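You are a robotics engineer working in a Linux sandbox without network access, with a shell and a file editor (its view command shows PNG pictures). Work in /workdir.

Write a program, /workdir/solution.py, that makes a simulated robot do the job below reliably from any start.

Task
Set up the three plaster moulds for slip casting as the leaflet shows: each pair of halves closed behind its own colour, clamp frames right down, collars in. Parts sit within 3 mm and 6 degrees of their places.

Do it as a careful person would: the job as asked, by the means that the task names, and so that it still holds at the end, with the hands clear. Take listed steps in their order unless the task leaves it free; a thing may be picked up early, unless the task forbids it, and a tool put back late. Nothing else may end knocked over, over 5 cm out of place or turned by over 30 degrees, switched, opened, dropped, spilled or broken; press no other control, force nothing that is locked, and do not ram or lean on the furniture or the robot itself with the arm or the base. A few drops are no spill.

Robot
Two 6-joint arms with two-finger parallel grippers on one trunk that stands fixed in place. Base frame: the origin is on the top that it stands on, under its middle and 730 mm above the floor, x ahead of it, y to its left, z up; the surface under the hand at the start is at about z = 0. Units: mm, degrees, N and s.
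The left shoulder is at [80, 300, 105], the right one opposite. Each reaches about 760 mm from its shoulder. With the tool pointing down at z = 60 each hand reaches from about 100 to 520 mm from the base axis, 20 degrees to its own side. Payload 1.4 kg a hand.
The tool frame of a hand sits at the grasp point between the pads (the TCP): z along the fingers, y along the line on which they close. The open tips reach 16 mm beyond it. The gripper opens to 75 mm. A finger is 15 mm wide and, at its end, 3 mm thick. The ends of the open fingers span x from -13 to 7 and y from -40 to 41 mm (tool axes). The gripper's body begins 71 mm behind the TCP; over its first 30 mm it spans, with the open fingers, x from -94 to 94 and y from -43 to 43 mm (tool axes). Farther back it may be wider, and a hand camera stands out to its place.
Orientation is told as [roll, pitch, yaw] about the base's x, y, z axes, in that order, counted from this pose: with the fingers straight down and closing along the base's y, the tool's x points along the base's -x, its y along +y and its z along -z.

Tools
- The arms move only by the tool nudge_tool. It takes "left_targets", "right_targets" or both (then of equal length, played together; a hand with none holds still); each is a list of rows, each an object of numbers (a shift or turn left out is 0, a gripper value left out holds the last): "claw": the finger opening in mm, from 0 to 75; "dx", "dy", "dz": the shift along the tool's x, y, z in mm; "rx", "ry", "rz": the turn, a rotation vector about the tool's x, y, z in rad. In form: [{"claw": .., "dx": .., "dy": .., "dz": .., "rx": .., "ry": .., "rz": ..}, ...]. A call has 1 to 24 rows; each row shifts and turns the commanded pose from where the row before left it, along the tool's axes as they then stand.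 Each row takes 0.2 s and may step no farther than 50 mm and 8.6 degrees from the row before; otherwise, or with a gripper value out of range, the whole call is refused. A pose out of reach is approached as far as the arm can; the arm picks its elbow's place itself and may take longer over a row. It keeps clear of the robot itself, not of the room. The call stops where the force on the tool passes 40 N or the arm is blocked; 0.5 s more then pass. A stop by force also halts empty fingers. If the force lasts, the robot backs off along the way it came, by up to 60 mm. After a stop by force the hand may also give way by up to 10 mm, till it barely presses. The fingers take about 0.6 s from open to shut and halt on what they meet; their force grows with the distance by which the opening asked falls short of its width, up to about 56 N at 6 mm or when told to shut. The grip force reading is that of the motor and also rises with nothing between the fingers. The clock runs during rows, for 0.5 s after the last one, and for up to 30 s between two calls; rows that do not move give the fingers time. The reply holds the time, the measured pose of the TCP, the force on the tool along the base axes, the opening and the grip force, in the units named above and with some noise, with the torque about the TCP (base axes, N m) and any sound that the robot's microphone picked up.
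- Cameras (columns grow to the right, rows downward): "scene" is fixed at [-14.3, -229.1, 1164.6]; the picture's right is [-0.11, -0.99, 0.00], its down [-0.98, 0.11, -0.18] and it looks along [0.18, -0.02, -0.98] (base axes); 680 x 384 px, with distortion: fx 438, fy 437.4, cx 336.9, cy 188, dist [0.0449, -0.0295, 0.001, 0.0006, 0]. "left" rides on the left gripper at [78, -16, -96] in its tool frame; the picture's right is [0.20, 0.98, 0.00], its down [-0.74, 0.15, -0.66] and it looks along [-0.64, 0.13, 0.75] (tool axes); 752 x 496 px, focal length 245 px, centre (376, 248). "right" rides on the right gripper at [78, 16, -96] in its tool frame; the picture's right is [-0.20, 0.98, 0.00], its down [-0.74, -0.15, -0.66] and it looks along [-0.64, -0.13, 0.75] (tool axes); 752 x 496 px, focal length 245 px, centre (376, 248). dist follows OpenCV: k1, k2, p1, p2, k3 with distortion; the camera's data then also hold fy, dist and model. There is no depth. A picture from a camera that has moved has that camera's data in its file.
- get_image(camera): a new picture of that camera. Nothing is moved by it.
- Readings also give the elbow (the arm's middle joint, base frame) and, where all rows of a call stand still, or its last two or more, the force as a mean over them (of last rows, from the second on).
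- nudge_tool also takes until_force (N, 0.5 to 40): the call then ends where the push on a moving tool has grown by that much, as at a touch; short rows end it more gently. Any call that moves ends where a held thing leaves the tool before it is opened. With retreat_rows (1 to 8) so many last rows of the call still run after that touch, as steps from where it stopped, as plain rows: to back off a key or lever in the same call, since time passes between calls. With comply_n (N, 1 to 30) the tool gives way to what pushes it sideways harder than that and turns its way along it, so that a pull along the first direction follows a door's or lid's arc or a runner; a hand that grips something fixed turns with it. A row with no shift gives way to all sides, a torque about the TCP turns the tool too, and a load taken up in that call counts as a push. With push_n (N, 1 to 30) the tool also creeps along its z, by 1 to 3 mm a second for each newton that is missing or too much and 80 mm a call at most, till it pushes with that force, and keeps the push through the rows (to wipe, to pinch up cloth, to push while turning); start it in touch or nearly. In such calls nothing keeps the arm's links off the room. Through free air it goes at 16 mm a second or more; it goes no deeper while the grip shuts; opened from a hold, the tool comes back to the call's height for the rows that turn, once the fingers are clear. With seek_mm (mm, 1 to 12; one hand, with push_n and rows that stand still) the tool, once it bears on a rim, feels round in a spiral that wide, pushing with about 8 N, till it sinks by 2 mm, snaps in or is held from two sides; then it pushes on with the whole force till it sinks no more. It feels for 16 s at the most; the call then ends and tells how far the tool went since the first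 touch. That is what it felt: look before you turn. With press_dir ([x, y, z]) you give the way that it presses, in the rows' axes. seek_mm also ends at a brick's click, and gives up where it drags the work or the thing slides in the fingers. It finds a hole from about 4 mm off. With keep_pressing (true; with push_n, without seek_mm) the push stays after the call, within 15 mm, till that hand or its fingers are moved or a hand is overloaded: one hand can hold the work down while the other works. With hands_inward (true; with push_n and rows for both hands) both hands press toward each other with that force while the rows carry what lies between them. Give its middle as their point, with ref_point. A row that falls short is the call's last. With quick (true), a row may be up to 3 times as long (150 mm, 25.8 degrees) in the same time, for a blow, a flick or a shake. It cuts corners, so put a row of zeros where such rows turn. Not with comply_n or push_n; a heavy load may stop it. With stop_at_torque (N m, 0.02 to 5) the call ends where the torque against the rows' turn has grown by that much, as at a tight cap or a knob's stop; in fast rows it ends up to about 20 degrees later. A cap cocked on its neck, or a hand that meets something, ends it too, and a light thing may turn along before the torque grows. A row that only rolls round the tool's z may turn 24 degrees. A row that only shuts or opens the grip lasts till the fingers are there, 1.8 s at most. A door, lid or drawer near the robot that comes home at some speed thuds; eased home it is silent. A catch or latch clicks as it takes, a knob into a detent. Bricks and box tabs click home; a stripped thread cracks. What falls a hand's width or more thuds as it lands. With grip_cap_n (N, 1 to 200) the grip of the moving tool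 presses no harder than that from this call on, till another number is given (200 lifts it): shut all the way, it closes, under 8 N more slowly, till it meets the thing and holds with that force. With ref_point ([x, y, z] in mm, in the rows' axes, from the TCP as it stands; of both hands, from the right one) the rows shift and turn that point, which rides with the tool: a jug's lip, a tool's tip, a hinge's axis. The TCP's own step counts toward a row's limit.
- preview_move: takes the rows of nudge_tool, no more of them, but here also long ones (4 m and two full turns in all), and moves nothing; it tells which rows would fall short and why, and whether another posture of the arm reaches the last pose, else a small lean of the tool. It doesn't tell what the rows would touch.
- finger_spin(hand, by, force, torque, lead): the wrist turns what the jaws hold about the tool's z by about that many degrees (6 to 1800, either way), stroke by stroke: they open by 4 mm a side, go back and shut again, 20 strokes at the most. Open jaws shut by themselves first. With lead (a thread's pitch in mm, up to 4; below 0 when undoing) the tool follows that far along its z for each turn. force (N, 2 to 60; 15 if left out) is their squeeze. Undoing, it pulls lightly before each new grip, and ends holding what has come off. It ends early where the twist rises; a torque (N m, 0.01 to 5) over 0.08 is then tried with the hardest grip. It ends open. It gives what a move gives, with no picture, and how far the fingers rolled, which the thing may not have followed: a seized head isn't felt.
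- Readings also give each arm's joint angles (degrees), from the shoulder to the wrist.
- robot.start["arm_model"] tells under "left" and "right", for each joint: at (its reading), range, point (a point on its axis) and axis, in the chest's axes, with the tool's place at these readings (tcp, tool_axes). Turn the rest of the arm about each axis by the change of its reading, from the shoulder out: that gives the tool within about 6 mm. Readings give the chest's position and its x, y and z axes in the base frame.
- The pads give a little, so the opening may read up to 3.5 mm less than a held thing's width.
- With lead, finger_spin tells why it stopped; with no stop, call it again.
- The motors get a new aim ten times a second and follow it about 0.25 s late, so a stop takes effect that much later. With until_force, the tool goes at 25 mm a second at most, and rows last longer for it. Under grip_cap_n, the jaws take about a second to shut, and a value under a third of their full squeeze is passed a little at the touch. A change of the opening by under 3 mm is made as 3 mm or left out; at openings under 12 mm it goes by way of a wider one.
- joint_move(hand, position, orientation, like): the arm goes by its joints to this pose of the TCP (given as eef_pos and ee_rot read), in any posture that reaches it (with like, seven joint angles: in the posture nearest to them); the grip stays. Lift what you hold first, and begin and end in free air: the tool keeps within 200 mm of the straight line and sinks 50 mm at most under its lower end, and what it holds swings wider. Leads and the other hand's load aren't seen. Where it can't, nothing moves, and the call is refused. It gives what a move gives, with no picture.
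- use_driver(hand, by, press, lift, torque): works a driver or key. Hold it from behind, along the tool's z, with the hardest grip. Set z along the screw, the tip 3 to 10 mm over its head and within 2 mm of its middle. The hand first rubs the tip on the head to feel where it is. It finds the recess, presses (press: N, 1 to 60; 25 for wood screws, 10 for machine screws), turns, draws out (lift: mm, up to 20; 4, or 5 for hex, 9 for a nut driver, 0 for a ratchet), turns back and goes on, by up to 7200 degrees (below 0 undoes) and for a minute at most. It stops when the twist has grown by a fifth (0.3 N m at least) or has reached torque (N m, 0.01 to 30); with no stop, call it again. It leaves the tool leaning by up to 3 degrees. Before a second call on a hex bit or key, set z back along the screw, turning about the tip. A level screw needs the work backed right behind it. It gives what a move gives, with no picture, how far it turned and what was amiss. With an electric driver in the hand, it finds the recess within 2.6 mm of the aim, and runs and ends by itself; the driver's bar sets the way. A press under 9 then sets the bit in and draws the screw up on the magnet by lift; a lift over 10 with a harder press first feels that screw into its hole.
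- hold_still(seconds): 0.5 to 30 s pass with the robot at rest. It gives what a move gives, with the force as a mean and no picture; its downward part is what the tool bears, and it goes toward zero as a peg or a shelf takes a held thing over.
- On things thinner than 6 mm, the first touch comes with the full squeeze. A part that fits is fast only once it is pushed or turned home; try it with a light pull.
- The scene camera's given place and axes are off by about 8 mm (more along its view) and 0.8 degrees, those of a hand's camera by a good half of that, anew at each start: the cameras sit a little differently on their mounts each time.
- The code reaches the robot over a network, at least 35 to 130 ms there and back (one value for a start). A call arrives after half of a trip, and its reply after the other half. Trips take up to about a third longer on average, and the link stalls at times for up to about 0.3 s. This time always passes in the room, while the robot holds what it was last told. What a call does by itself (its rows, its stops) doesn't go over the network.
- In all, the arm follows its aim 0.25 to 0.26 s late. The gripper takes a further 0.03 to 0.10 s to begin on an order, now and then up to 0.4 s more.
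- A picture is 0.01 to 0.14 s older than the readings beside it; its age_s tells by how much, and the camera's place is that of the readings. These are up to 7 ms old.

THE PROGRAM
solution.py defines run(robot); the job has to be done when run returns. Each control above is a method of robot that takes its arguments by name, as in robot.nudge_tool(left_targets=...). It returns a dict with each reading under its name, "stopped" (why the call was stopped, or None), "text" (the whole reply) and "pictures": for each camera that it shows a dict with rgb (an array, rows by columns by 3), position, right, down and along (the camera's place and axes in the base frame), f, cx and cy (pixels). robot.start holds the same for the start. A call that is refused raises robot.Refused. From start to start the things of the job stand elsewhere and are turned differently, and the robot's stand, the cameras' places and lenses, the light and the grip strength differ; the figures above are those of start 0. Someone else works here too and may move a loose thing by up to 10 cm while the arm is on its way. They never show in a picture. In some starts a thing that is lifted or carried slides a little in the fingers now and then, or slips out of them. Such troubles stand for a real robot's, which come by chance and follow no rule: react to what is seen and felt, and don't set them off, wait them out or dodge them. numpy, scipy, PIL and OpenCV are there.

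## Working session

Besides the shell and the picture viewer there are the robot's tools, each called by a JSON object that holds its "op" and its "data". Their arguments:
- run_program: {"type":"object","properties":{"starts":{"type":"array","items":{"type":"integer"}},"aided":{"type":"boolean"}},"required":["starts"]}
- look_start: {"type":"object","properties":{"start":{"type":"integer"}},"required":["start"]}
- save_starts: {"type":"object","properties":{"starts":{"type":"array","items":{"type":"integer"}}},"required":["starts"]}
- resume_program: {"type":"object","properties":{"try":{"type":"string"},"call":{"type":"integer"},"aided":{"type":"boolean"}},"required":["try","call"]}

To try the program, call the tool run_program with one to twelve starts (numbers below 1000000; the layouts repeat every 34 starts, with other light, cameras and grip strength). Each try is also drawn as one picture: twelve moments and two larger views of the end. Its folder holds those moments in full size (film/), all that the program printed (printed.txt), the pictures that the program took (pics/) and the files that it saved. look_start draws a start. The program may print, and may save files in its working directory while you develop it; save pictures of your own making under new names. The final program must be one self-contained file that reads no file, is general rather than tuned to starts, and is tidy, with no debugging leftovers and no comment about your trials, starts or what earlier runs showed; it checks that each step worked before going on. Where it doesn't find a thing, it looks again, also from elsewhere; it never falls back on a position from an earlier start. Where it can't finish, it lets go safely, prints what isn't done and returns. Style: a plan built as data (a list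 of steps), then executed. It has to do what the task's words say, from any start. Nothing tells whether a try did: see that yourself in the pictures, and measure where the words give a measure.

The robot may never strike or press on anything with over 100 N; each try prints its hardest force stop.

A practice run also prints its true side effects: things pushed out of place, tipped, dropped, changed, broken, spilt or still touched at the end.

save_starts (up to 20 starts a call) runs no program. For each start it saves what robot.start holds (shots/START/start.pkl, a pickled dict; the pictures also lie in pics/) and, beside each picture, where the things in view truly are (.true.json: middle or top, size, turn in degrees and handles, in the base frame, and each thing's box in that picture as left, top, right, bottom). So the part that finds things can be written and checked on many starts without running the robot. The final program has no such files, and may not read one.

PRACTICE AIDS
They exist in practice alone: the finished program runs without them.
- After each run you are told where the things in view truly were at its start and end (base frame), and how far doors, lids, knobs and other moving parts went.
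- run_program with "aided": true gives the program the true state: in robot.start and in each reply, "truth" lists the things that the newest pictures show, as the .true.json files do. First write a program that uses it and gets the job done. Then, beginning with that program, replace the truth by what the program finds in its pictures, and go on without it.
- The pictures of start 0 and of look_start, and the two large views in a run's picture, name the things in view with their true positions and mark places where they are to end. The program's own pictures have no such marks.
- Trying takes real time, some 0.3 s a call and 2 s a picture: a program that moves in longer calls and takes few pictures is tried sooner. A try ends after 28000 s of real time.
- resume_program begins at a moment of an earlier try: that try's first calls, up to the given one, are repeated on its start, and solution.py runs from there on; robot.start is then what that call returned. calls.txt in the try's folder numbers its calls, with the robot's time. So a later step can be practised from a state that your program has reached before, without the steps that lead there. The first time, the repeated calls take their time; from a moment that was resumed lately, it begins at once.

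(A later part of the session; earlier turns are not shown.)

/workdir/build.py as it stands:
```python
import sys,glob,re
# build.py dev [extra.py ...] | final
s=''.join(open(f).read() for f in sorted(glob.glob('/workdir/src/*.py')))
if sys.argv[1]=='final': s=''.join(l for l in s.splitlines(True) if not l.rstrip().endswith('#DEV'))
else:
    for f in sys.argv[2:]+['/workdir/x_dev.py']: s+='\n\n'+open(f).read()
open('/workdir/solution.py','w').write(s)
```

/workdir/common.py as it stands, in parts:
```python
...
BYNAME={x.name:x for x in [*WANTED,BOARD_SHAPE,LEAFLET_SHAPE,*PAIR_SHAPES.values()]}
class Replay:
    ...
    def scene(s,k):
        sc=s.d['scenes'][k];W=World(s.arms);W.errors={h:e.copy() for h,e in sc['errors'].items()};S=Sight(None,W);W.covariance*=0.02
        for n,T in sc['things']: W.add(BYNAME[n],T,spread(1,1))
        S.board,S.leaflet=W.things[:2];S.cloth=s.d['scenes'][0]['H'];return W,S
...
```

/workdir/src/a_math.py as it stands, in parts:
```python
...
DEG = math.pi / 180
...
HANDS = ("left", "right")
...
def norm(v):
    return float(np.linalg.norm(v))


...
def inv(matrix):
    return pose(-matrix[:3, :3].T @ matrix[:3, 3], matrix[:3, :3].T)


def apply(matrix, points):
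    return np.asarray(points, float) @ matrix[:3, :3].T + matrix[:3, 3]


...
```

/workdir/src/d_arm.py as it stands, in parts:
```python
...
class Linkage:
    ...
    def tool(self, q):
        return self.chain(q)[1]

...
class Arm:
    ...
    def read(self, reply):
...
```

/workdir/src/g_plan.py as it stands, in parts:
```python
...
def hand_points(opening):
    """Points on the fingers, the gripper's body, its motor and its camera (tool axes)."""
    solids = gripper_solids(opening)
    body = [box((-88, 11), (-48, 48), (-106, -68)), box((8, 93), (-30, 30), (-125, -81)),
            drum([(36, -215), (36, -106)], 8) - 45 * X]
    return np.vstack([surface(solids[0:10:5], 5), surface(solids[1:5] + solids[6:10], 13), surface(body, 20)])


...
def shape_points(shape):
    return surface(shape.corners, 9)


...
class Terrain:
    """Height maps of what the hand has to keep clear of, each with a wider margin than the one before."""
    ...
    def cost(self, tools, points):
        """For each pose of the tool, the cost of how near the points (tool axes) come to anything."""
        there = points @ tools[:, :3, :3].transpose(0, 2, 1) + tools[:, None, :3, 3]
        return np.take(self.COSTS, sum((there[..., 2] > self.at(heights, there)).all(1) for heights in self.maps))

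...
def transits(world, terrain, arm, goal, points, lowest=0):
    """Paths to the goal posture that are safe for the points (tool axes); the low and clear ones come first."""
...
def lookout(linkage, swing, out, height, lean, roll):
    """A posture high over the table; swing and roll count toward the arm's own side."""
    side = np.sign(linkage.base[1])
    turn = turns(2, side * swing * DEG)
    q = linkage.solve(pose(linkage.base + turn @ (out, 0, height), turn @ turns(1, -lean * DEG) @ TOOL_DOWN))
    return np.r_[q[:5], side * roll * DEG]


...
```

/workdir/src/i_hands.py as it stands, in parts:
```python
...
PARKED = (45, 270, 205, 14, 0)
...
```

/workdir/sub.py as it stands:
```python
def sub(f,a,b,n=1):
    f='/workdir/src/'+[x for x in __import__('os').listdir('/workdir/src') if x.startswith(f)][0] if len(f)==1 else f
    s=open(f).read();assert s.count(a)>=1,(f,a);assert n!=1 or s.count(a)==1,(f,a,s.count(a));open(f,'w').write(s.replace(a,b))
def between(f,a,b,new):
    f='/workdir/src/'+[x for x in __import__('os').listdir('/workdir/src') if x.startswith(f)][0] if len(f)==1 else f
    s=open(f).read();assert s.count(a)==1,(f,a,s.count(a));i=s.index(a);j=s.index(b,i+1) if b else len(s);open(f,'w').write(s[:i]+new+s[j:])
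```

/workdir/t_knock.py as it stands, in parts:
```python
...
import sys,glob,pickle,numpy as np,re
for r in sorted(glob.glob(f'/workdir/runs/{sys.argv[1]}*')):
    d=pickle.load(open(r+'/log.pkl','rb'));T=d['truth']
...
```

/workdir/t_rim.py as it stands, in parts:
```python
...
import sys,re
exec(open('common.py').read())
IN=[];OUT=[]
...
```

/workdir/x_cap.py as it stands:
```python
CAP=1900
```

View /workdir/v/a.png

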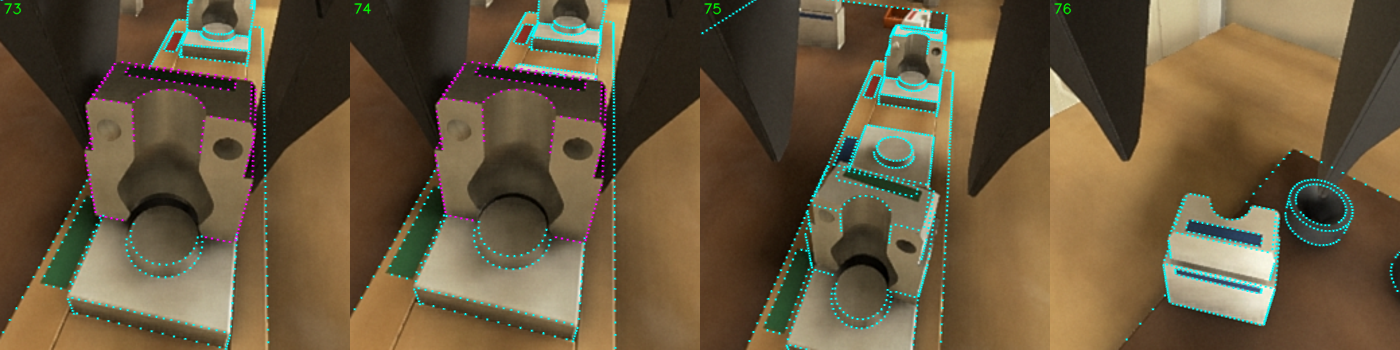

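```bash
cd /workdir && export OMP_NUM_THREADS=1 OPENBLAS_NUM_THREADS=1 && cat > t_tr.py <<'EOF'
# t_tr.py RUNprefix: replays loaded carries; least gap to placed parts on the horizontal part of the first path
import sys,collections
exec(open('common.py').read())
C=collections.Counter();G=[]
for r in sorted(glob.glob(f'runs/{sys.argv[1]}*')):
    R=Replay(os.path.basename(r))
    for n,v in R.V.items():
        w=R.V.get(n+1)
        if not(w and v['load'] and w['load'] and np.abs(v['q']-w['q']).max()>15*DEG): continue
        k=max(i for i,s in enumerate(R.d['scenes']) if s['n']<=n);W,S=R.scene(k);i=HANDS.index(v['hand'])
        arm,o=W.arms[i],W.arms[1-i];arm.q,arm.lash=v['q'],v['lash'];o.q=lookout(o.linkage,*PARKED);sh=BYNAME[v['load'][0][0]]
        held=v['mount']@v['load'][0][1];c=apply(W.tool(arm)@held,sh.centre);t=min(W.things[2:],key=lambda t:norm(t.centre-c));t.absent=True
        pts=np.vstack([hand_points(55),apply(held,shape_points(sh))]);T=Terrain(S,(),o)
        p=next(transits(W,T,arm,w['q'],pts,0),None)
        if p is None: C['none']+=1;continue
        kn=[arm.link,*p];qs=np.vstack([np.linspace(a,b,25) for a,b in zip(kn,kn[1:])]);tl=arm.linkage.tool(qs)@inv(arm.linkage.tool(arm.link))@W.tool(arm)
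        flat=np.minimum(*(np.linalg.norm(tl[:,:2,3]-tl[j,:2,3],axis=1) for j in (0,-1)))
        C[len(p),int(round(tl[:,2,3].max()/25)*25)]+=1;G.append(T.cost(tl[flat>10],pts).max() if (flat>10).any() else 0)
print(sorted(C.items(),key=str),collections.Counter(G))
EOF
python t_tr.py 022; cat > /tmp/ed5.py <<'EOF'
exec(open('/workdir/sub.py').read())
between('g','''            ends = np.minimum(*(np.linalg.norm(tools[:, :3, 3]''','''    yield from (path for _, path in sorted(tight''','''            ends, aside = (np.minimum(*(np.linalg.norm(tools[:, :axes, 3] - tools[i, :axes, 3], axis=1) for i in (0, -1)))
                           for axes in (3, 2))
            tools[:, 2, 3] -= np.clip(ends / 4 - 2, -2, 12)
            costs = terrain.cost(tools, points)
            costs[(aside < 10) & np.isfinite(costs)] = 0      # straight over its ends, a path has no choice
            costs = np.where((ends < 25) & np.isinf(costs), 2 + (aside > 10) * 10, costs)
            if not costs.any():
                yield path
            elif np.isfinite(costs).all():
                tight.append((costs.max() + costs.mean(), path))
''')
EOF
python /tmp/ed5.py; sed -n '/^def transits/,/^def lookout/p' src/g_plan.py; python build.py dev x_cap.py; python t_tr.py 022
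```

```text
[((1, 100), 5), ((1, 125), 2), ((1, 175), 2), ((1, 50), 8), ((1, 75), 15), ((3, 100), 28), ((3, 125), 27), ((3, 150), 51), ((3, 175), 50), ((3, 200), 14), ((3, 225), 3), ((3, 275), 2), ((3, 75), 9), ((5, 100), 2), ((5, 125), 1), ((5, 175), 2)] Counter({np.float64(0.0): 216, np.float64(3.0): 3, np.float64(0.6): 2})
def transits(world, terrain, arm, goal, points, lowest=0):
    """Paths to the goal posture that are safe for the points (tool axes); the low and clear ones come first."""
    linkage, error = arm.linkage, inv(arm.linkage.tool(arm.link)) @ world.tool(arm)
    ways, tight = itertools.product((1.0, 0.6), (0, 70, 95, 120, 145, 170, 200, 230, 270)), []
    for inward, height in sorted(ways, key=lambda way: way[1] < lowest):
        path = [aloft(linkage, q, height, inward) for q in (arm.link, goal) if height] + [goal]
        if inward < 1:
            path = [aloft(linkage, arm.link, height), *path[:-1], aloft(linkage, goal, height), goal]
        knots = [arm.link, *path]
        postures = np.vstack([np.linspace(a, b, 2 + int(np.abs(b - a).max() / (3 * DEG))) for a, b in zip(knots, knots[1:])])
        if all(linkage.room(q) > 0 for q in path) and terrain.spares_arm(linkage, postures).all():
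            tools = linkage.tool(postures) @ error
            ends, aside = (np.minimum(*(np.linalg.norm(tools[:, :axes, 3] - tools[i, :axes, 3], axis=1) for i in (0, -1)))
                           for axes in (3, 2))
            tools[:, 2, 3] -= np.clip(ends / 4 - 2, -2, 12)
            costs = terrain.cost(tools, points)
            costs[(aside < 10) & np.isfinite(costs)] = 0      # straight over its ends, a path has no choice
            costs = np.where((ends < 25) & np.isinf(costs), 2 + (aside > 10) * 10, costs)
            if not costs.any():
                yield path
            elif np.isfinite(costs).all():
                tight.append((costs.max() + costs.mean(), path))
    yield from (path for _, path in sorted(tight, key=lambda option: option[0]))


def lookout(linkage, swing, out, height, lean, roll):
[((1, 100), 4), ((1, 125), 2), ((1, 175), 2), ((1, 50), 8), ((1, 75), 15), ((3, 100), 27), ((3, 125), 28), ((3, 150), 51), ((3, 175), 50), ((3, 200), 19), ((3, 225), 1), ((3, 75), 9), ((5, 100), 1), ((5, 175), 1), ((5, 200), 1), ((5, 225), 1), ((5, 275), 1)] Counter({np.float64(0.0): 219, np.float64(3.0): 1, np.float64(0.6): 1})
```

```bash
cd /workdir; cat src/j_job.py
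```

```text
# ---------------------------------------------------------------- the job

SEARCHED = [np.array([x, y, 20.0]) for x in (60, 230, 400) for y in range(-500, 501, 200)]
LEVEL = np.array([1, 1, 0, 0, 0, 1])
NUDGED = spread((2, 2, 0.1), (0.05, 0.05, 0.7))     # how far the bed may have gone since it was last seen


class Job:
    PATIENCE = 12                     # troubles without getting any further, before it gives up
    TIME_LIMIT = 3600                 # and seconds in all

    def __init__(self, robot, stages):
        self.hands, self.stages = Hands(robot), stages
        self.world, self.sight = self.hands.world, self.hands.sight
        self.done, self.placed, self.doubted = set(), {}, set()
        self.redone = dict.fromkeys(POCKETS, 0)
        self.chance = np.random.default_rng(0)

    @property
    def bed(self):
        return next((thing for thing in self.world.things if thing.shape is BED_SHAPE), None)

    def step(self, stage, colour):
        return next((s for steps in self.stages for s in steps if (s.stage, s.colour) == (stage, colour)), None)

    def mould(self, colour):
        return [thing for step, thing in self.placed.items() if step.colour == colour]

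    def loose(self):
        return [thing for thing in self.world.things if thing.shape.radius < 100 and not thing.absent
                and thing not in self.placed.values()]

    def strays(self):
        """The loose things that lie on the bed, the topmost first."""
        back, bounds = inv(self.bed.pose), np.ptp(BED_SHAPE.outline[:, :2], axis=0) / 2 + 5
        return sorted((t for t in self.loose() if (np.abs(apply(back, t.centre) - BED_SHAPE.centre)[:2] < bounds).all()),
                      key=lambda t: -t.centre[2])

    def misfit(self, step, thing, place=None):
        """How a thing lies against the step's place, in the bed's axes."""
        seen = inv(self.bed.pose) @ (thing.pose if place is None else place)
        errors = np.array([offset(step.place, seen @ twin) for twin in thing.shape.twins])
        return errors[np.abs(errors[:, 5]).argmin()] * (1, 1, 1, 1, 1, thing.shape is not COLLAR_SHAPE)

    def sits(self, step, thing, leeway=0.0):
        """Whether a thing is in the step's place; a half may still have some way to go."""
        error = self.misfit(step, thing)
        return (not thing.lost and not (step.pairs and thing.misses > 2)
                and norm(error[:2]) < 2.9 + 2 * bool(step.gap) + leeway and -4 < error[2] < 2.6 + leeway
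                and max(norm(error[3:5]), abs(error[5])) < (4.5 + leeway) * DEG)

    def base(self, step):
        """What the step's part comes to stand on."""
        stage = "foot" if step.gap else step.fits
        return self.placed.get(self.step(stage, step.colour), self.bed)

    def rocks(self, colour):
        """Whether a load in that pocket may tip the bed over the board's edge, one way or the other."""
        depth = on_board(self.sight.board.pose, apply(self.bed.pose, POCKETS[colour] * X))
        return depth > -10 if angle(self.bed.pose[:3, 2], Z) > 1.5 * DEG else depth < 10

    def goal(self, step, engaged=False):
        """The step's place, lined up with the part that it has to fit; once they engage, set off to draw that home."""
        other = self.step(step.fits, step.colour)
        shift = LEVEL * self.misfit(other, self.placed[other]) if other else np.zeros(6)
        off = norm(shift[:2]) + 1e-9
        shift[:2] *= -min(0.5, 0.5 / off) if engaged else max(0, 1 - step.give / off)
        shift[5] *= step.fits != "foot"
        return self.bed.pose @ stepped(step.place, shift) @ pose(-step.gap * X)

    def take_stock(self):
        views = self.hands.survey()
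        self.sight.settle(views)
        self.sight.take_stock(views)
        self.sight.cloth = self.sight.clutter(views)
        log_scene(self)  #DEV

    def search(self, shape, near=None):
        """Looks for a thing of that shape: first around a place where it was, then all over the table."""
        spots = [(spot + self.chance.uniform(-50, 50, 3) * (1, 1, 0), 2) for spot in SEARCHED]
        if near is not None:
            spots = [(np.r_[near[:2], 20], 5), *sorted(spots, key=lambda spot: norm(spot[0] - near))]
        views, wanted = [], self.sight.missing()[shape]
        for spot, count in spots:
            for i, (view, _) in enumerate(self.hands.views_of(spot, count)):
                views = views[-11:] + [view]
                if len(views) > 1:
                    self.sight.take_stock(views, POSSIBLE if len(views) > 3 else SURE, True, i in (2, 4))
                if self.sight.missing().get(shape, 0) < wanted:
                    log_scene(self)  #DEV
                    return
        raise Trouble(f"a {shape.name} is nowhere to be seen")

    def recover(self, thing):
        """Looks for a thing that has left its place; it may have knocked against what stood near."""
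        log("== LOST", thing.shape.name, thing.centre.round())  #DEV
        riders = {rider: inv(thing.pose) @ rider.pose for rider in self.placed.values() if thing is self.bed}
        for rider in riders:
            rider.absent = True
        for other in self.loose():
            if norm((other.centre - thing.centre)[:2]) < 120:
                self.world.loosen(other, spread((3, 3, 0.2), (0.2, 0.2, 4)))
        self.doubted.update(step.colour for step, part in self.placed.items()
                            if part in riders or norm((part.centre - thing.centre)[:2]) < 130)
        self.search(thing.shape, thing.centre)
        for rider, place in riders.items():
            self.world.put(rider, thing.pose @ place, spread((1, 1, 0.2), (0.2, 0.2, 1.5)), rider.base)

    def halves(self, colour):
        return [self.step("left half", colour), self.step("right half", colour)]

    def join(self, step, couple):
        """From now on, the two halves of a mould count as one thing."""
        self.world.things = [thing for thing in self.world.things if thing not in couple.members]
        for half in self.halves(step.colour):
            del self.placed[half]
        return self.world.add(step.shape, couple.pose, spread((1, 1, 0.3), 0.5), self.base(step))

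    def split(self, step, pair):
        """A pair that may have come apart counts as two halves again."""
        log("== SPLIT", step.colour)  #DEV
        self.world.things.remove(pair)
        for half in self.halves(step.colour):
            place = pair.pose @ pose(turn=half.place[:3, :3]) @ pose(-0.5 * X)
            self.placed[half] = self.world.add(half.shape, place, spread((2, 1, 0.5), (0.5, 0.5, 2)), self.base(half))
        self.doubted.add(step.colour)

    def undo(self, step):
        """Strikes off a step, and the later ones of the same mould."""
        log("== UNDO", step)  #DEV
        order = [other for steps in self.stages for other in steps if other.colour == step.colour]
        for other in reversed(order[order.index(step):]):
            self.done.discard(other)
            self.placed.pop(other, None)
            for pair in [thing for thing in self.world.things if other.pairs and thing.shape is other.shape]:
                self.split(other, pair)

    def inspect(self, colour):
        """Looks at a mould from two sides, and strikes off the steps whose parts are not in their places."""
        spot = apply(self.bed.pose, (POCKETS[colour], 0, 50))
        things = self.mould(colour) + [thing for thing in self.strays() if norm((thing.centre - spot)[:2]) < 50]
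        uppers = [thing for thing in things if thing.shape is not FOOT_SHAPE] or things
        plays = {thing: step.play for step, thing in self.placed.items()}
        self.world.loosen(self.bed, NUDGED)
        for thing in uppers:
            play = min(1.5, plays.get(thing, np.inf) / 3)
            self.world.loosen(thing, spread((play, play, 0.8), (0.5, 0.5, 1.3 * play)))
        looks = [fits for _, fits in self.hands.views_of(spot, 2, self.bed, *uppers)]
        if not looks:
            raise Trouble(f"the {colour} mould can't be looked at")
        for thing in uppers:
            if max((fits[thing].support for fits in looks if thing in fits), default=1) < 0.45:
                thing.lose()
        self.doubted.discard(colour)
        for step, thing in list(self.placed.items()):
            if step.colour == colour: log("== SEEN", step, show(self.misfit(step, thing)), [round(f[thing].support, 2) for f in looks if thing in f])  #DEV
            if thing in uppers and step in self.done and not self.sits(step, thing, 0.3 * min(self.redone[colour], 3)):
                self.redone[colour] += 1
                self.undo(step)

    def candidates(self, steps):
        """The things that the steps could be done with, and those on the bed that have to be cleared away first."""
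        strays, shapes = self.strays(), [step.shape for step in steps]
        if steps[0].pairs and not strays:
            return [Couple(step.shape, [self.placed[half] for half in self.halves(step.colour)]) for step in steps], []
        wanted = [thing for thing in strays or self.loose() if thing.shape in shapes]
        return wanted, [thing for thing in strays if thing not in wanted
                        or sum(norm((thing.centre - other.centre)[:2]) < 60 for other in strays) > 1]

    def placings(self, things, steps, daring):
        """For each of the things and each step that it suits: the cost, the next move, the thing and the step."""
        for thing in things:
            router = Router(self.sight, thing, self.hands.risk, daring)
            for step in (step for step in steps if step.shape is thing.shape):
                move = router.route(ending(router, step, self.bed.pose @ step.place, self.mould(step.colour)))
                if move:
                    yield move.cost + 6 * self.rocks(step.colour), move, thing, step

    def removals(self, things, daring):
        """The same for moves that take the things out of the way."""
        for thing in things:
            move = Router(self.sight, thing, self.hands.risk, daring).removal()
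            if move:
                yield move.cost, move, thing, None

    def choose(self, steps):
        """The cheapest next move for any of the steps, with its thing and its step; or one that clears the way."""
        wanted, blocking = self.candidates(steps)
        near = [thing for thing in self.loose() if any(0 < norm(thing.centre - w.centre) < 100 for w in wanted)]
        for daring in (False, True):
            options = [*self.placings([] if blocking else wanted, steps, daring)]
            options = options or [*self.removals(blocking[:1] or near, daring)]
            if options:
                return min(options, key=lambda option: option[0])[1:]
        for thing in set(blocking[:1] or wanted) & set(self.loose()):
            thing.lose()
        raise Trouble(f"there is no way to do the {steps[0]}")

    def take(self, move, thing, step):
        """Gets a thing into the fingers; two halves are pressed shut by that, and become a pair."""
        couple = isinstance(thing, Couple)
        if couple:
            self.doubted.add(step.colour)
        held = self.hands.grasp(thing, move)
        if held is None:
            if couple:
                self.undo(self.step("right half", step.colour))
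            else:
                thing.lose()
            raise Trouble(f"the {thing.shape.name} was not gripped well")
        self.hands.load = Load(self.join(step, thing) if couple else thing, move, held)

    def do(self, move, thing, step):
        hands, bed = self.hands, self.bed
        log("== DO", step or thing.shape.name, move.arm.hand, move.final, round(move.cost, 1), thing.centre.round(), round(angle(move.grip.pose[:3, 2], -Z) / DEG), move.grip.width); log_scene(self, 0)  #DEV
        self.take(move, thing, step)
        thing = hands.load.thing
        if not move.final:
            hands.lift()
            return hands.set_down(move.goal)
        side = min(thing.shape.twins, key=lambda twin: norm(offset(bed.pose @ step.place @ twin, move.goal)[3:]))
        watched = [bed, *self.mould(step.colour)]

        def goal():
            return self.goal(step) @ side

        if (np.abs(hands.error(goal())) < slack(6, 6, 10, 10)).all():
            hands.look(*watched)
        else:
            hands.lift()
            hands.bring(goal() @ pose(-step.slide * X), max(step.depth + 16, 22))
            hands.confirm(bed, NUDGED)
            if step.slide:
                hands.align(lambda: goal() @ pose((-step.slide / 3, 0, 3.5)), slack(2, 2, 2, 2), watched, 1)
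        self.doubted.add(step.colour)
        if not step.depth:
            hands.land(goal, 1.4 if step.gap else 1.0, watched)
        elif not hands.insert(goal, step.depth, watched, step.tries):
            if step.shape is FRAME_SHAPE:
                self.undo(self.step(step.fits, step.colour))
            raise Trouble(f"the {step} does not go in")
        elif step.fits:
            hands.centre(lambda: self.goal(step, True) @ side, watched)
        base = self.base(step)
        self.world.loosen(bed, NUDGED / 8)
        hands.jostle(watched)
        aside, play = np.clip(-in_axes(goal()) @ hands.error(goal()), -step.play, step.play), min(1, step.play * 0.7)
        hands.release(goal() @ stepped(np.eye(4), LEVEL * aside), spread((play, play, 1.2), (1, 1, 1.5)), base)
        log("== RESULT", step, show(self.misfit(step, thing)), [show(self.misfit(s, t)) for s, t in self.placed.items() if t in watched[2:]])  #DEV
        self.done.add(step)
        self.placed[step] = thing
        if all(self.sits(other, part) for other, part in self.placed.items() if other.colour == step.colour):
            self.doubted.discard(step.colour)
            seated = bed.pose @ stepped(step.place, LEVEL * self.misfit(step, thing))
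            self.world.put(thing, seated, spread((0.8 * play, 0.8 * play, 0.3), (0.3, 0.3, 1.2)), base)

    def put_away(self):
        """Sets the load down on free ground, or else where it came from; it has to be made out afresh there."""
        load = self.hands.load
        load.thing.pose = self.world.tool(self.hands.arm) @ load.pose
        place = Router(self.sight, load.thing, self.hands.risk).refuge(load.move)
        log("== PUT AWAY", place is not None and place[:3, 3].round())  #DEV
        self.hands.set_down(load.origin if place is None else place)
        if not self.bed.lost:
            load.thing.lose()

    def advance(self, steps):
        """Puts right what a trouble has left, or else does the next thing toward these steps."""
        for thing in self.loose():
            if thing.misses > 2:
                thing.lose()
        for colour, shape in PAIR_SHAPES.items():
            if any(thing.lost and thing.shape is shape for thing in self.world.things):
                return self.undo(self.step("closed pair", colour))
        lost = [thing for thing in self.world.things if thing.lost]
        unseen = [step.shape for step in steps if step.shape in self.sight.missing()]
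        if not self.bed:
            self.search(BED_SHAPE)
        elif self.bed.lost:
            self.recover(self.bed)
        elif self.hands.load:
            self.put_away()
        elif self.doubted:
            self.inspect(min(self.doubted))
        elif lost:
            self.recover(lost[0])
        elif unseen:
            self.search(unseen[0])
        elif not steps[0].shape:
            self.inspect(steps[0].colour)
            self.done.update(steps[:self.open_steps() == steps])
        else:
            self.do(*self.choose(steps))

    def open_steps(self):
        """What is left of the first stage that is not done."""
        return next(filter(None, ([step for step in steps if step not in self.done] for steps in self.stages)), [])

    def run(self):
        self.take_stock()
        troubles = furthest = 0
        while (self.open_steps() or self.doubted) and troubles < self.PATIENCE and self.hands.clock < self.TIME_LIMIT:
            before = len(self.done)
            try:
                self.advance(self.open_steps())
                troubles += len(self.done) < before
            except Trouble as trouble:
                log("== TROUBLE", trouble); log_scene(self, 0)  #DEV
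                troubles += 1
                self.hands.back_off()
            if len(self.done) > furthest:
                troubles, furthest = 0, len(self.done)
        self.finish()

    def finish(self):
        """Leaves the hands empty and clear, and tells what is not done."""
        for action in (self.put_away, self.hands.lay_down):
            with contextlib.suppress(Trouble):
                if self.hands.load:
                    action()
        with contextlib.suppress(Trouble):
            self.hands.use(None)
        undone = [str(step) for stage in self.stages for step in stage
                  if step not in self.done or step in self.placed and not self.sits(step, self.placed[step], 0.3)]
        undone += [f"a new look at the {colour} mould" for colour in sorted(self.doubted)]
        print(f"Not done: {', '.join(undone)}." if undone else "All three moulds are set up.")


def run(robot):
    Job(robot, leaflet_steps()).run()
```

```bash
cd /workdir; cat src/i_hands.py
```

```text
# ---------------------------------------------------------------- picking and placing

class Trouble(Exception):
    """A move did not go as meant."""


class NoWay(Trouble):
    """A move was not begun, since something is in the way."""


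SURVEY = [(0, 300, 205, 14, 0), (0, 170, 200, 14, 0), (45, 170, 200, 14, 0), (90, 170, 200, 14, 0),
          (45, 280, 205, 14, 0), (45, 260, 205, 14, 110), (-10, 280, 205, 14, 70), (-40, 280, 205, 14, 0),
          (-45, 170, 200, 14, 0), (-90, 170, 200, 14, 0), (-45, 230, 205, 14, -110)]
PARKED = (45, 270, 205, 14, 0)
SQUEEZES = (30, 56)
AT_BITE = pose(BITE)


def slack(across, height, tilt, yaw):
    return np.array([across, across, height, tilt * DEG, tilt * DEG, yaw * DEG])


class Load:
    """A thing in the fingers. It may swing between the pads and now and then slides, but stays flat against them."""
    DISTRUST = 6                      # picture after picture has the same faults

    def __init__(self, thing, move, held):
        self.thing, self.move, self.pose, thing.absent = thing, move, held, True
        self.doubt, self.origin = self.play(1), thing.pose @ move.twin
        self.misses = 0               # how often in a row it did not show as it should

    def about_bite(self, doubt):
        arm = lever(self.pose[:3, 3] - BITE)
        return arm @ doubt @ arm.T

    def play(self, scale):
        return self.about_bite(spread((scale, 0.4, scale), (0.5, 1.5 * scale, 0.5)))

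    def follow(self, view, things):
        """Mends its pose in the tool's axes by a picture."""
        shape, axes, seen = self.thing.shape, in_axes(view.mount), inv(view.mount) @ self.pose
        near, own = in_front(view, shape, view.camera @ seen, things), axes @ self.doubt @ axes.T
        fit = fit_shape(view, shape, seen, (seen, self.DISTRUST * np.linalg.inv(own)), near, (3, 2, 2))
        if fit.support < 0.72:
            slid = max((track(view, shape, seen, axes @ self.play(scale) @ axes.T, near) for scale in (1.5, 4)),
                       key=lambda f: f.support)
            if slid.support > max(0.55, 1.25 * fit.support):
                fit, own = slid, axes @ self.play(1.5) @ axes.T
                log("== SLID", show(offset(self.pose, view.mount @ fit.seen)))  #DEV
        log("load", round(fit.support, 2), show(offset(self.pose, view.mount @ fit.seen)))  #DEV
        self.misses = 0 if fit.support > 0.5 else self.misses + 1
        if not self.misses:
            self.pose = view.mount @ fit.seen
            self.doubt = axes.T @ np.linalg.inv(np.linalg.inv(own) + fit.info / self.DISTRUST) @ axes
        self.doubt = self.doubt + self.about_bite(spread((0.07, 0.04, 0.07), (0.07, 0.7, 0.07)))


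class Hands:
    """Moves the arms, one at a time, by what their cameras see."""

    def __init__(self, robot):
        self.arms = [Arm(robot, hand) for hand in HANDS]
        self.world = World(self.arms)
        self.sight = Sight(robot, self.world)
        self.arm = self.load = self.aimed = None

    @property
    def clock(self):
        return max(arm.clock for arm in self.arms)

    def go(self, path, **options):
        stopped = drive({self.arm: path}, **options)
        if self.load and self.arm.opening < self.load.move.grip.width - 9:
            thing, thing.pose = self.load.thing, self.world.tool(self.arm) @ self.load.pose
            self.load = self.aimed = None
            thing.lose()
            raise Trouble(f"the {thing.shape.name} slipped out")
        if stopped:
            raise Trouble(f"the {self.arm.hand} arm was stopped: {stopped}")
        if options.get("free", True) and norm(self.arm.force) > 20:
            raise Trouble(f"the {self.arm.hand} arm has met something")

    def travel(self, goal, **options):
        """Takes the working arm to a posture, around whatever is in the way."""
        arm, other = sorted(self.arms, key=lambda arm: arm is not self.arm)
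        points = hand_points(round(arm.opening / 5) * 5)
        if self.load:
            points = np.vstack([points, apply(self.load.pose, shape_points(self.load.thing.shape))])
        paths = transits(self.world, Terrain(self.sight, (), other), arm, goal, points, 0 if self.load else 120)
        path = next((path for path in paths if "would meet" not in arm.preview(path, options.get("claw"))), None)
        if path is None:
            raise NoWay("there is no free way")
        log("travel", arm.hand, [arm.linkage.tool(q)[:3, 3].round() for q in path])  #DEV
        self.go([q for q in path for _ in range(2)], stride=32 if self.load else 45, **options)

    def over(self, arm, tool, height):
        """A posture so high over a pose of the tool: straight over it, if the wrist allows."""
        high = raised(tool, height)
        q = self.world.posture(arm, high)
        if arm.linkage.room(q) < 3 * DEG or norm(offset(self.world.tool(arm, q), high)) > 1:
            q = aloft(arm.linkage, self.world.posture(arm, tool), high[2, 3])
        return q

    def permits(self, arm, tool, opening):
        """Whether the robot would take the parked arm down to a pose."""
        top = self.over(arm, tool, 65)
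        path = [aloft(arm.linkage, q, 200, inward) for q, inward in ((arm.aim, 0), (top, 0), (top, 1))]
        path += [top, *(self.world.posture(arm, raised(tool, height)) for height in (25, 0))]
        return "short" not in arm.preview(path, opening)

    def risk(self, arm, tool, opening):
        """The cost of a pose at which the robot would balk, or nearly, for coming too close to its own body."""
        if headroom(self.world, arm, reading(self.world, arm, tool[None]), hand_points(opening))[0] > 100:
            return 0
        for known, risk in arm.risks:
            if (np.abs(offset(known, tool)) < slack(2, 2, 2, 2)).all():
                return risk
        self.use(None)
        stand = min([0 * X, *(other.linkage.base for other in self.arms)], key=lambda base: norm(base - tool[:3, 3]))
        nearer = shifted(tool, 5 * unit((stand - tool[:3, 3]) * (1, 1, 0)) - 4 * Z)
        risk = np.inf if not self.permits(arm, tool, opening) else 0 if self.permits(arm, nearer, opening) else 6
        log("== risk", arm.hand, tool[:3, 3].round(), tool[:3, 2].round(1), risk)  #DEV
        arm.risks.append((tool, risk))
        return risk

    def use(self, arm):
        """Makes an arm the working one, and parks the other."""
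        if self.arm not in (None, arm):
            self.travel(lookout(self.arm.linkage, *PARKED), claw=75)
        self.arm = arm

    def survey(self):
        """Both cameras look over their halves of the table, and visit its middle at different times."""
        views = []
        for stands in zip(SURVEY, SURVEY[:1] + SURVEY[:0:-1]):
            paths = {arm: [lookout(arm.linkage, *stand)] for arm, stand in zip(self.arms, stands)}
            if not views:
                for arm, path in paths.items():
                    path.insert(0, np.r_[arm.q[0], path[0][1:5], arm.q[5]])
            drive(paths, claw=75, rest=2)
            views += [self.sight.snap(arm) for arm in self.arms]
        drive({arm: [lookout(arm.linkage, *PARKED)] for arm in self.arms})
        return views

    def views_of(self, spot, count, *first):
        """Looks at a spot from several sides, one by one."""
        stands = viewpoints(self.world, Terrain(self.sight), spot, count, [self.arm] if self.load else self.arms)
        for arm, q in sorted(stands, key=lambda stand: stand[0] is not self.arm):
            with contextlib.suppress(NoWay):
                self.use(arm)
                self.travel(q, claw=None if self.load else 75, rest=2)
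                yield self.look(*first)

    def look(self, *first):
        """Takes a picture with the working hand; gives it with the fits of the things in it."""
        view, hiders = self.sight.snap(self.arm), []
        if self.load:
            self.load.follow(view, self.world.things)
            hiders = [(self.load.thing.shape, inv(view.mount) @ self.load.pose)]
        for bed in self.world.things:
            if bed.shape is BED_SHAPE and any(thing is bed or thing.rides_on(bed) for thing in first):
                self.world.loosen(bed, self.sight.sway(bed))
        fits = self.sight.follow(view, first, hiders)
        for shape, seen in hiders:
            view.free &= ~view.painted(shape.corners, seen, 3)
        if self.load and self.load.misses == 3:
            raise Trouble(f"what the fingers hold does not look like the {self.load.thing.shape.name}")
        return view, fits

    @property
    def frame(self):
        """What the hand is steered by: its load, or else the point between its fingertips."""
        return self.load.pose if self.load else AT_BITE

    def error(self, goal):
        return offset(self.world.tool(self.arm) @ self.frame, goal)

    def height(self, goal):
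        return -self.error(goal)[2]

    def steer(self, goal, within, drag=0.0, stride=12, rest=3, **options):
        """A short, straight move to the goal. With a drag, the wrist aims that far past it, to overcome friction."""
        tool = self.world.tool(self.arm)
        q, start = self.world.posture(self.arm, goal, self.frame, within), tool @ self.frame
        if self.arm.linkage.room(q) < -2 * DEG or np.abs(q - self.arm.q).max() > 45 * DEG:
            raise Trouble("the goal is out of reach")
        slopes = lever(start[:3, 3] - tool[:3, 3]) @ self.arm.linkage.jacobian(q)
        q[3:] += np.linalg.solve(slopes[[0, 1, 5], 3:], drag * unit((goal - start)[:3, 3] * (1, 1, 0)))
        path = [q]
        if norm(goal[:3, 3] - start[:3, 3]) > 30:
            path.insert(0, self.world.posture(self.arm, stepped(start, offset(start, goal) / 2), self.frame))
        log("steer", show(offset(start, goal)), ((q - self.arm.link) / DEG).round(2), drag or "")  #DEV
        self.go(path, stride=stride, rest=rest, **options)

    def align(self, goal, within, watched, tries=4):
        """Steers and looks until the hand is at the goal, which is worked out anew after each look."""
        for _ in range(tries):
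            if (np.abs(self.error(goal())) < within).all():
                break
            self.steer(goal(), within)
            self.look(*watched)
        log("aligned", show(self.error(goal())))  #DEV
        return (np.abs(self.error(goal())) < 2.5 * within).all()

    def rise(self, by, **options):
        """Draws the hand up along its pads, as far as the wrist allows."""
        tool = self.world.tool(self.arm)
        path = [self.world.posture(self.arm, raised(tool, height)) for height in np.linspace(0, by, 5)[1:]]
        path = [q for q in path if self.arm.linkage.room(q) > DEG and np.abs(q - self.arm.q).max() < 45 * DEG]
        if len(path) < 4:
            path.append(aloft(self.arm.linkage, path[-1] if path else self.arm.link, tool[2, 3] + by))
        self.go(path, stride=15, **options)

    def back_off(self):
        """Draws the hand up from wherever a move went wrong, and shuns the pose that it was making for."""
        if self.aimed is not None:
            self.arm.shunned.append(self.aimed)
            self.aimed = None
        with contextlib.suppress(Trouble):
            if self.arm and self.world.tool(self.arm)[2, 3] < 180:
                self.rise(45, rest=2)

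    def confirm(self, whole, doubt):
        """Looks whether a thing is still there, though it may have been shifted by so much."""
        for thing in whole.members:
            self.world.loosen(thing, doubt)
        view, fits = self.look(*whole.members)
        for thing in set(whole.members) & set(fits):
            fit, near = fits[thing], in_front(view, thing.shape, thing.pose, set(self.world.things) - {thing})
            log("confirm", fit.support, view.likeness(thing.shape, fit, near))  #DEV
            if (fit.support < 0.35 and fit.length > 100 if thing.shape is BED_SHAPE
                    else fit.support < 0.45 or not thing.base and view.likeness(thing.shape, fit, near) < 0.1):
                thing.lose()
                self.aimed = None
                raise Trouble(f"the {thing.shape.name} is not where it was")

    def straddle(self, thing, move):
        """Brings the open fingers down on both sides of a thing."""
        def goal(height=0.0):
            return raised(thing.pose @ move.twin @ move.grip.pose, height) @ AT_BITE

        def clear():
            return ((apply(thing.pose, thing.shape.outline) - goal()[:3, 3]) @ upward(goal())).max() + 10

        self.aimed, paired = goal() @ inv(AT_BITE), len(thing.shape.parts) > 1
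        self.travel(self.over(self.arm, self.aimed, clear() + 45), claw=move.grip.opening, rest=2)
        self.confirm(thing, spread((4, 4, 0.2), (0.2, 0.2, 4)) / (1 + 5 * paired))
        self.steer(goal(clear() + 6), None, stride=20)
        self.confirm(thing, spread((1.5, 1.5, 0.2), (0.2, 0.2, 1.5)) / (1 + 5 * paired))
        if not self.align(lambda: goal(clear() + 6), slack(2.5, 6, 3, 3), thing.members, 3):
            raise Trouble(f"the fingers can't be brought over the {thing.shape.name}")
        self.steer(goal(1), None)
        self.confirm(thing, spread((1, 1, 0.2), (0.2, 0.2, 1)) / (1 + 5 * paired))
        if not self.align(goal, slack(0.9, 2, 2, 1.2) if paired else slack(1.4, 1.6, 3, 2.5), thing.members, 3):
            raise Trouble(f"the fingers don't get down beside the {thing.shape.name}")

    def grasp(self, thing, move):
        """Takes hold of a thing and gives its pose in the tool's axes; None if the fingers don't close to its width."""
        self.use(move.arm)
        self.straddle(thing, move)
        grip = move.grip
        bite, meant = inv(thing.pose @ move.twin) @ self.world.tool(self.arm) @ AT_BITE, grip.pose @ AT_BITE
        across = meant[:3, 1].round()
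        bite = shifted(bite, across * (across @ (meant - bite)[:3, 3]))
        for squeeze in SQUEEZES:
            self.go([self.arm.link], claw=0, rest=4, free=False, grip_cap_n=squeeze)
            excess = self.arm.opening - grip.width
            log("closed", self.arm.opening, show(in_axes(meant) @ offset(meant, bite)))  #DEV
            if -6 < excess < (0.3 if grip.width > 40 else 4.5):
                if excess < 0.3:
                    bite[:3, :3] = aligning(bite[:3, 1], across) @ bite[:3, :3]
                return AT_BITE @ inv(bite)
        self.let_go(grip)
        return None

    def lift(self):
        self.rise(28, rest=2)
        self.look()

    def let_go(self, grip):
        self.load = None
        self.go([], free=False)
        self.go([self.arm.link], claw=grip.opening, rest=3, free=False)

    def release(self, place, doubt, base=None):
        """Opens the fingers, draws back and looks whether the thing has come to rest where it should."""
        thing, tool = self.load.thing, self.world.tool(self.arm)
        self.world.put(thing, place, doubt, base)
        self.let_go(self.load.move.grip)
        self.rise(apply(thing.pose, thing.shape.outline)[:, 2].max() - apply(tool, BITE)[2] + 25, rest=2)
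        self.aimed = None
        self.confirm(thing, spread(0.1, 0.1))

    def bring(self, goal, height):
        """Carries the load to some height over the goal."""
        self.aimed = goal @ inv(self.frame)
        self.travel(self.world.posture(self.arm, shifted(goal, height * Z), self.frame), rest=2)

    def jostle(self, things):
        """Allows that whatever stands on a foot has been pushed about on it."""
        for thing in things:
            if thing.base and thing.base.shape is FOOT_SHAPE:
                self.world.loosen(thing, spread((0.6, 0.6, 0.03), (0.03, 0.03, 0.6)))

    def press(self, goal, watched, drag=0.0):
        """Aims the load at a goal that it may not get to; the arm's own give makes the push."""
        self.steer(goal, slack(0.5, 1, 2.5, 1), drag, stride=5, free=False)
        self.jostle(watched)
        self.look(*watched)

    def set_down(self, goal):
        """Stands the load on level ground."""
        self.bring(goal, 22)
        self.look()
        self.align(lambda: shifted(goal, 7 * Z), slack(5, 3, 2, 6), (), 2)
        goal = shifted(goal, -self.error(goal)[:3] * (1, 1, 0))
        for push in (2.5, 5):
            self.press(shifted(goal, -push * Z), ())
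            if self.height(goal) < 1.2:
                break
        thing = self.load.thing
        self.release(self.world.tool(self.arm) @ self.load.pose, spread((1.5, 1.5, 2), 2.5))
        self.world.put(thing, *self.sight.seat(thing.shape, thing.pose))

    def lay_down(self):
        """Lowers the load where it is, until it touches, and lets it go."""
        held = self.world.tool(self.arm) @ self.load.pose
        drops = np.linspace(0, apply(held, self.load.thing.shape.outline)[:, 2].min() + 10, 6)[1:]
        drive({self.arm: [self.world.posture(self.arm, shifted(held, -drop * Z), self.frame) for drop in drops]},
              free=False, until_force=10)
        self.let_go(self.load.move.grip)
        self.rise(70)

    def arc(self):
        """The load's step as the shoulder alone lowers it by a millimetre, and the shoulder's turn for that."""
        arm = self.world.tool(self.arm)[:3, :3] @ self.frame[:3, 3]
        slope = lever(arm) @ self.arm.linkage.jacobian(self.arm.q)[:, 1]
        return slope / -slope[2], 1 / -slope[2]

    def poise(self, goal, watched, tilt, highest):
        """Holds the load a little over the goal, just where the shoulder alone would lower it there."""
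        def over():
            height = self.height(goal())
            return stepped(goal(), -self.arc()[0] * (height if 1.5 < height < highest else (1.5 + highest) / 2))

        self.align(over, slack(0.55, 1.4, tilt, 0.8), watched, 5)

    def dip(self, by, watched):
        """Lowers the load by the shoulder alone: the other joints stay at rest, so that it does not stray."""
        q = self.arm.link
        q[1] += by * self.arc()[1]
        log("dip", round(by, 1))  #DEV
        self.go([q], stride=4, rest=2, free=False)
        self.look(*watched)

    def land(self, goal, within, watched):
        """Stands the load on its foot; where it comes down too far off, lifts it and tries again."""
        for attempt in range(5):
            log("landing", attempt, show(in_axes(goal()) @ self.error(goal())))  #DEV
            if (np.abs(self.error(goal())) < slack(within, 1.3, 2.5, 1.5) * (1 + max(0, attempt - 1) / 4)).all():
                return
            if attempt < 4:
                self.poise(goal, watched, 1.5, 4.5)
                self.dip(self.height(goal()) + 2.5, watched)
                if self.height(goal()) > 1.2:
                    self.dip(self.height(goal()) + 4, watched)
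        raise Trouble(f"the {self.load.thing.shape.name} does not come down in its place")

    def sink(self, goal, depth, watched):
        """Lowers the load step by step. Stuck on the rim, it is slid lightly toward its goal; further down, pushed."""
        self.dip(self.height(goal()) - depth + 5.5, watched)
        before, stuck = depth - 1.5, 0
        for _ in range(10):
            height = self.height(goal())
            stuck, before = stuck + 1 if height > before - 1 else 0, height
            log("sinking", stuck, show(self.error(goal())))  #DEV
            if height < 1 + 0.8 * stuck and height < depth / 2:
                return True
            if stuck > 2:
                break
            if height > depth - 3:
                self.press(goal() @ pose((height - (1.8 if stuck else 3)) * Z), watched, 3.5 * stuck)
            else:
                self.press(goal() @ pose((max(height - 8, -2.5) - 3 * stuck) * Z), watched)
        return False

    def insert(self, goal, depth, watched, tries):
        """Lowers the load into or over what takes it; each try is set off by so much along the camera's view."""
        bed, far = watched[0], unit(self.world.camera(self.arm)[:3, 2] @ goal()[:3, :3] * (1, 1, 0))
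        for aside in np.outer(tries, far):
            self.poise(lambda: goal() @ pose(aside + depth * Z), watched, 2, 6)
            if any(part.misses > 1 for part in watched if len(part.shape.parts) > 1):
                break
            on_bed = inv(bed.pose) @ goal() @ pose(aside)
            if self.sink(lambda: bed.pose @ on_bed, depth, watched):
                return True
        return False

    def centre(self, goal, watched):
        """Draws the load sideways to the goal, along with what it sits in; pulls the harder while nothing gives."""
        drag, before = 0.0, np.zeros(2)
        eased = pose((max(0.0, self.height(goal())) + 0.7) * Z)
        for _ in range(4):
            error = self.error(goal())[:2]
            log("centring", drag, show(self.error(goal())))  #DEV
            if norm(error) < 0.9:
                break
            left, before = error @ before / (before @ before + 1e-9), error
            drag = drag + 2.5 if left > 0.6 else drag / 2 if left > 0 else 0.0
            self.press(goal() @ eased, watched, drag)
```

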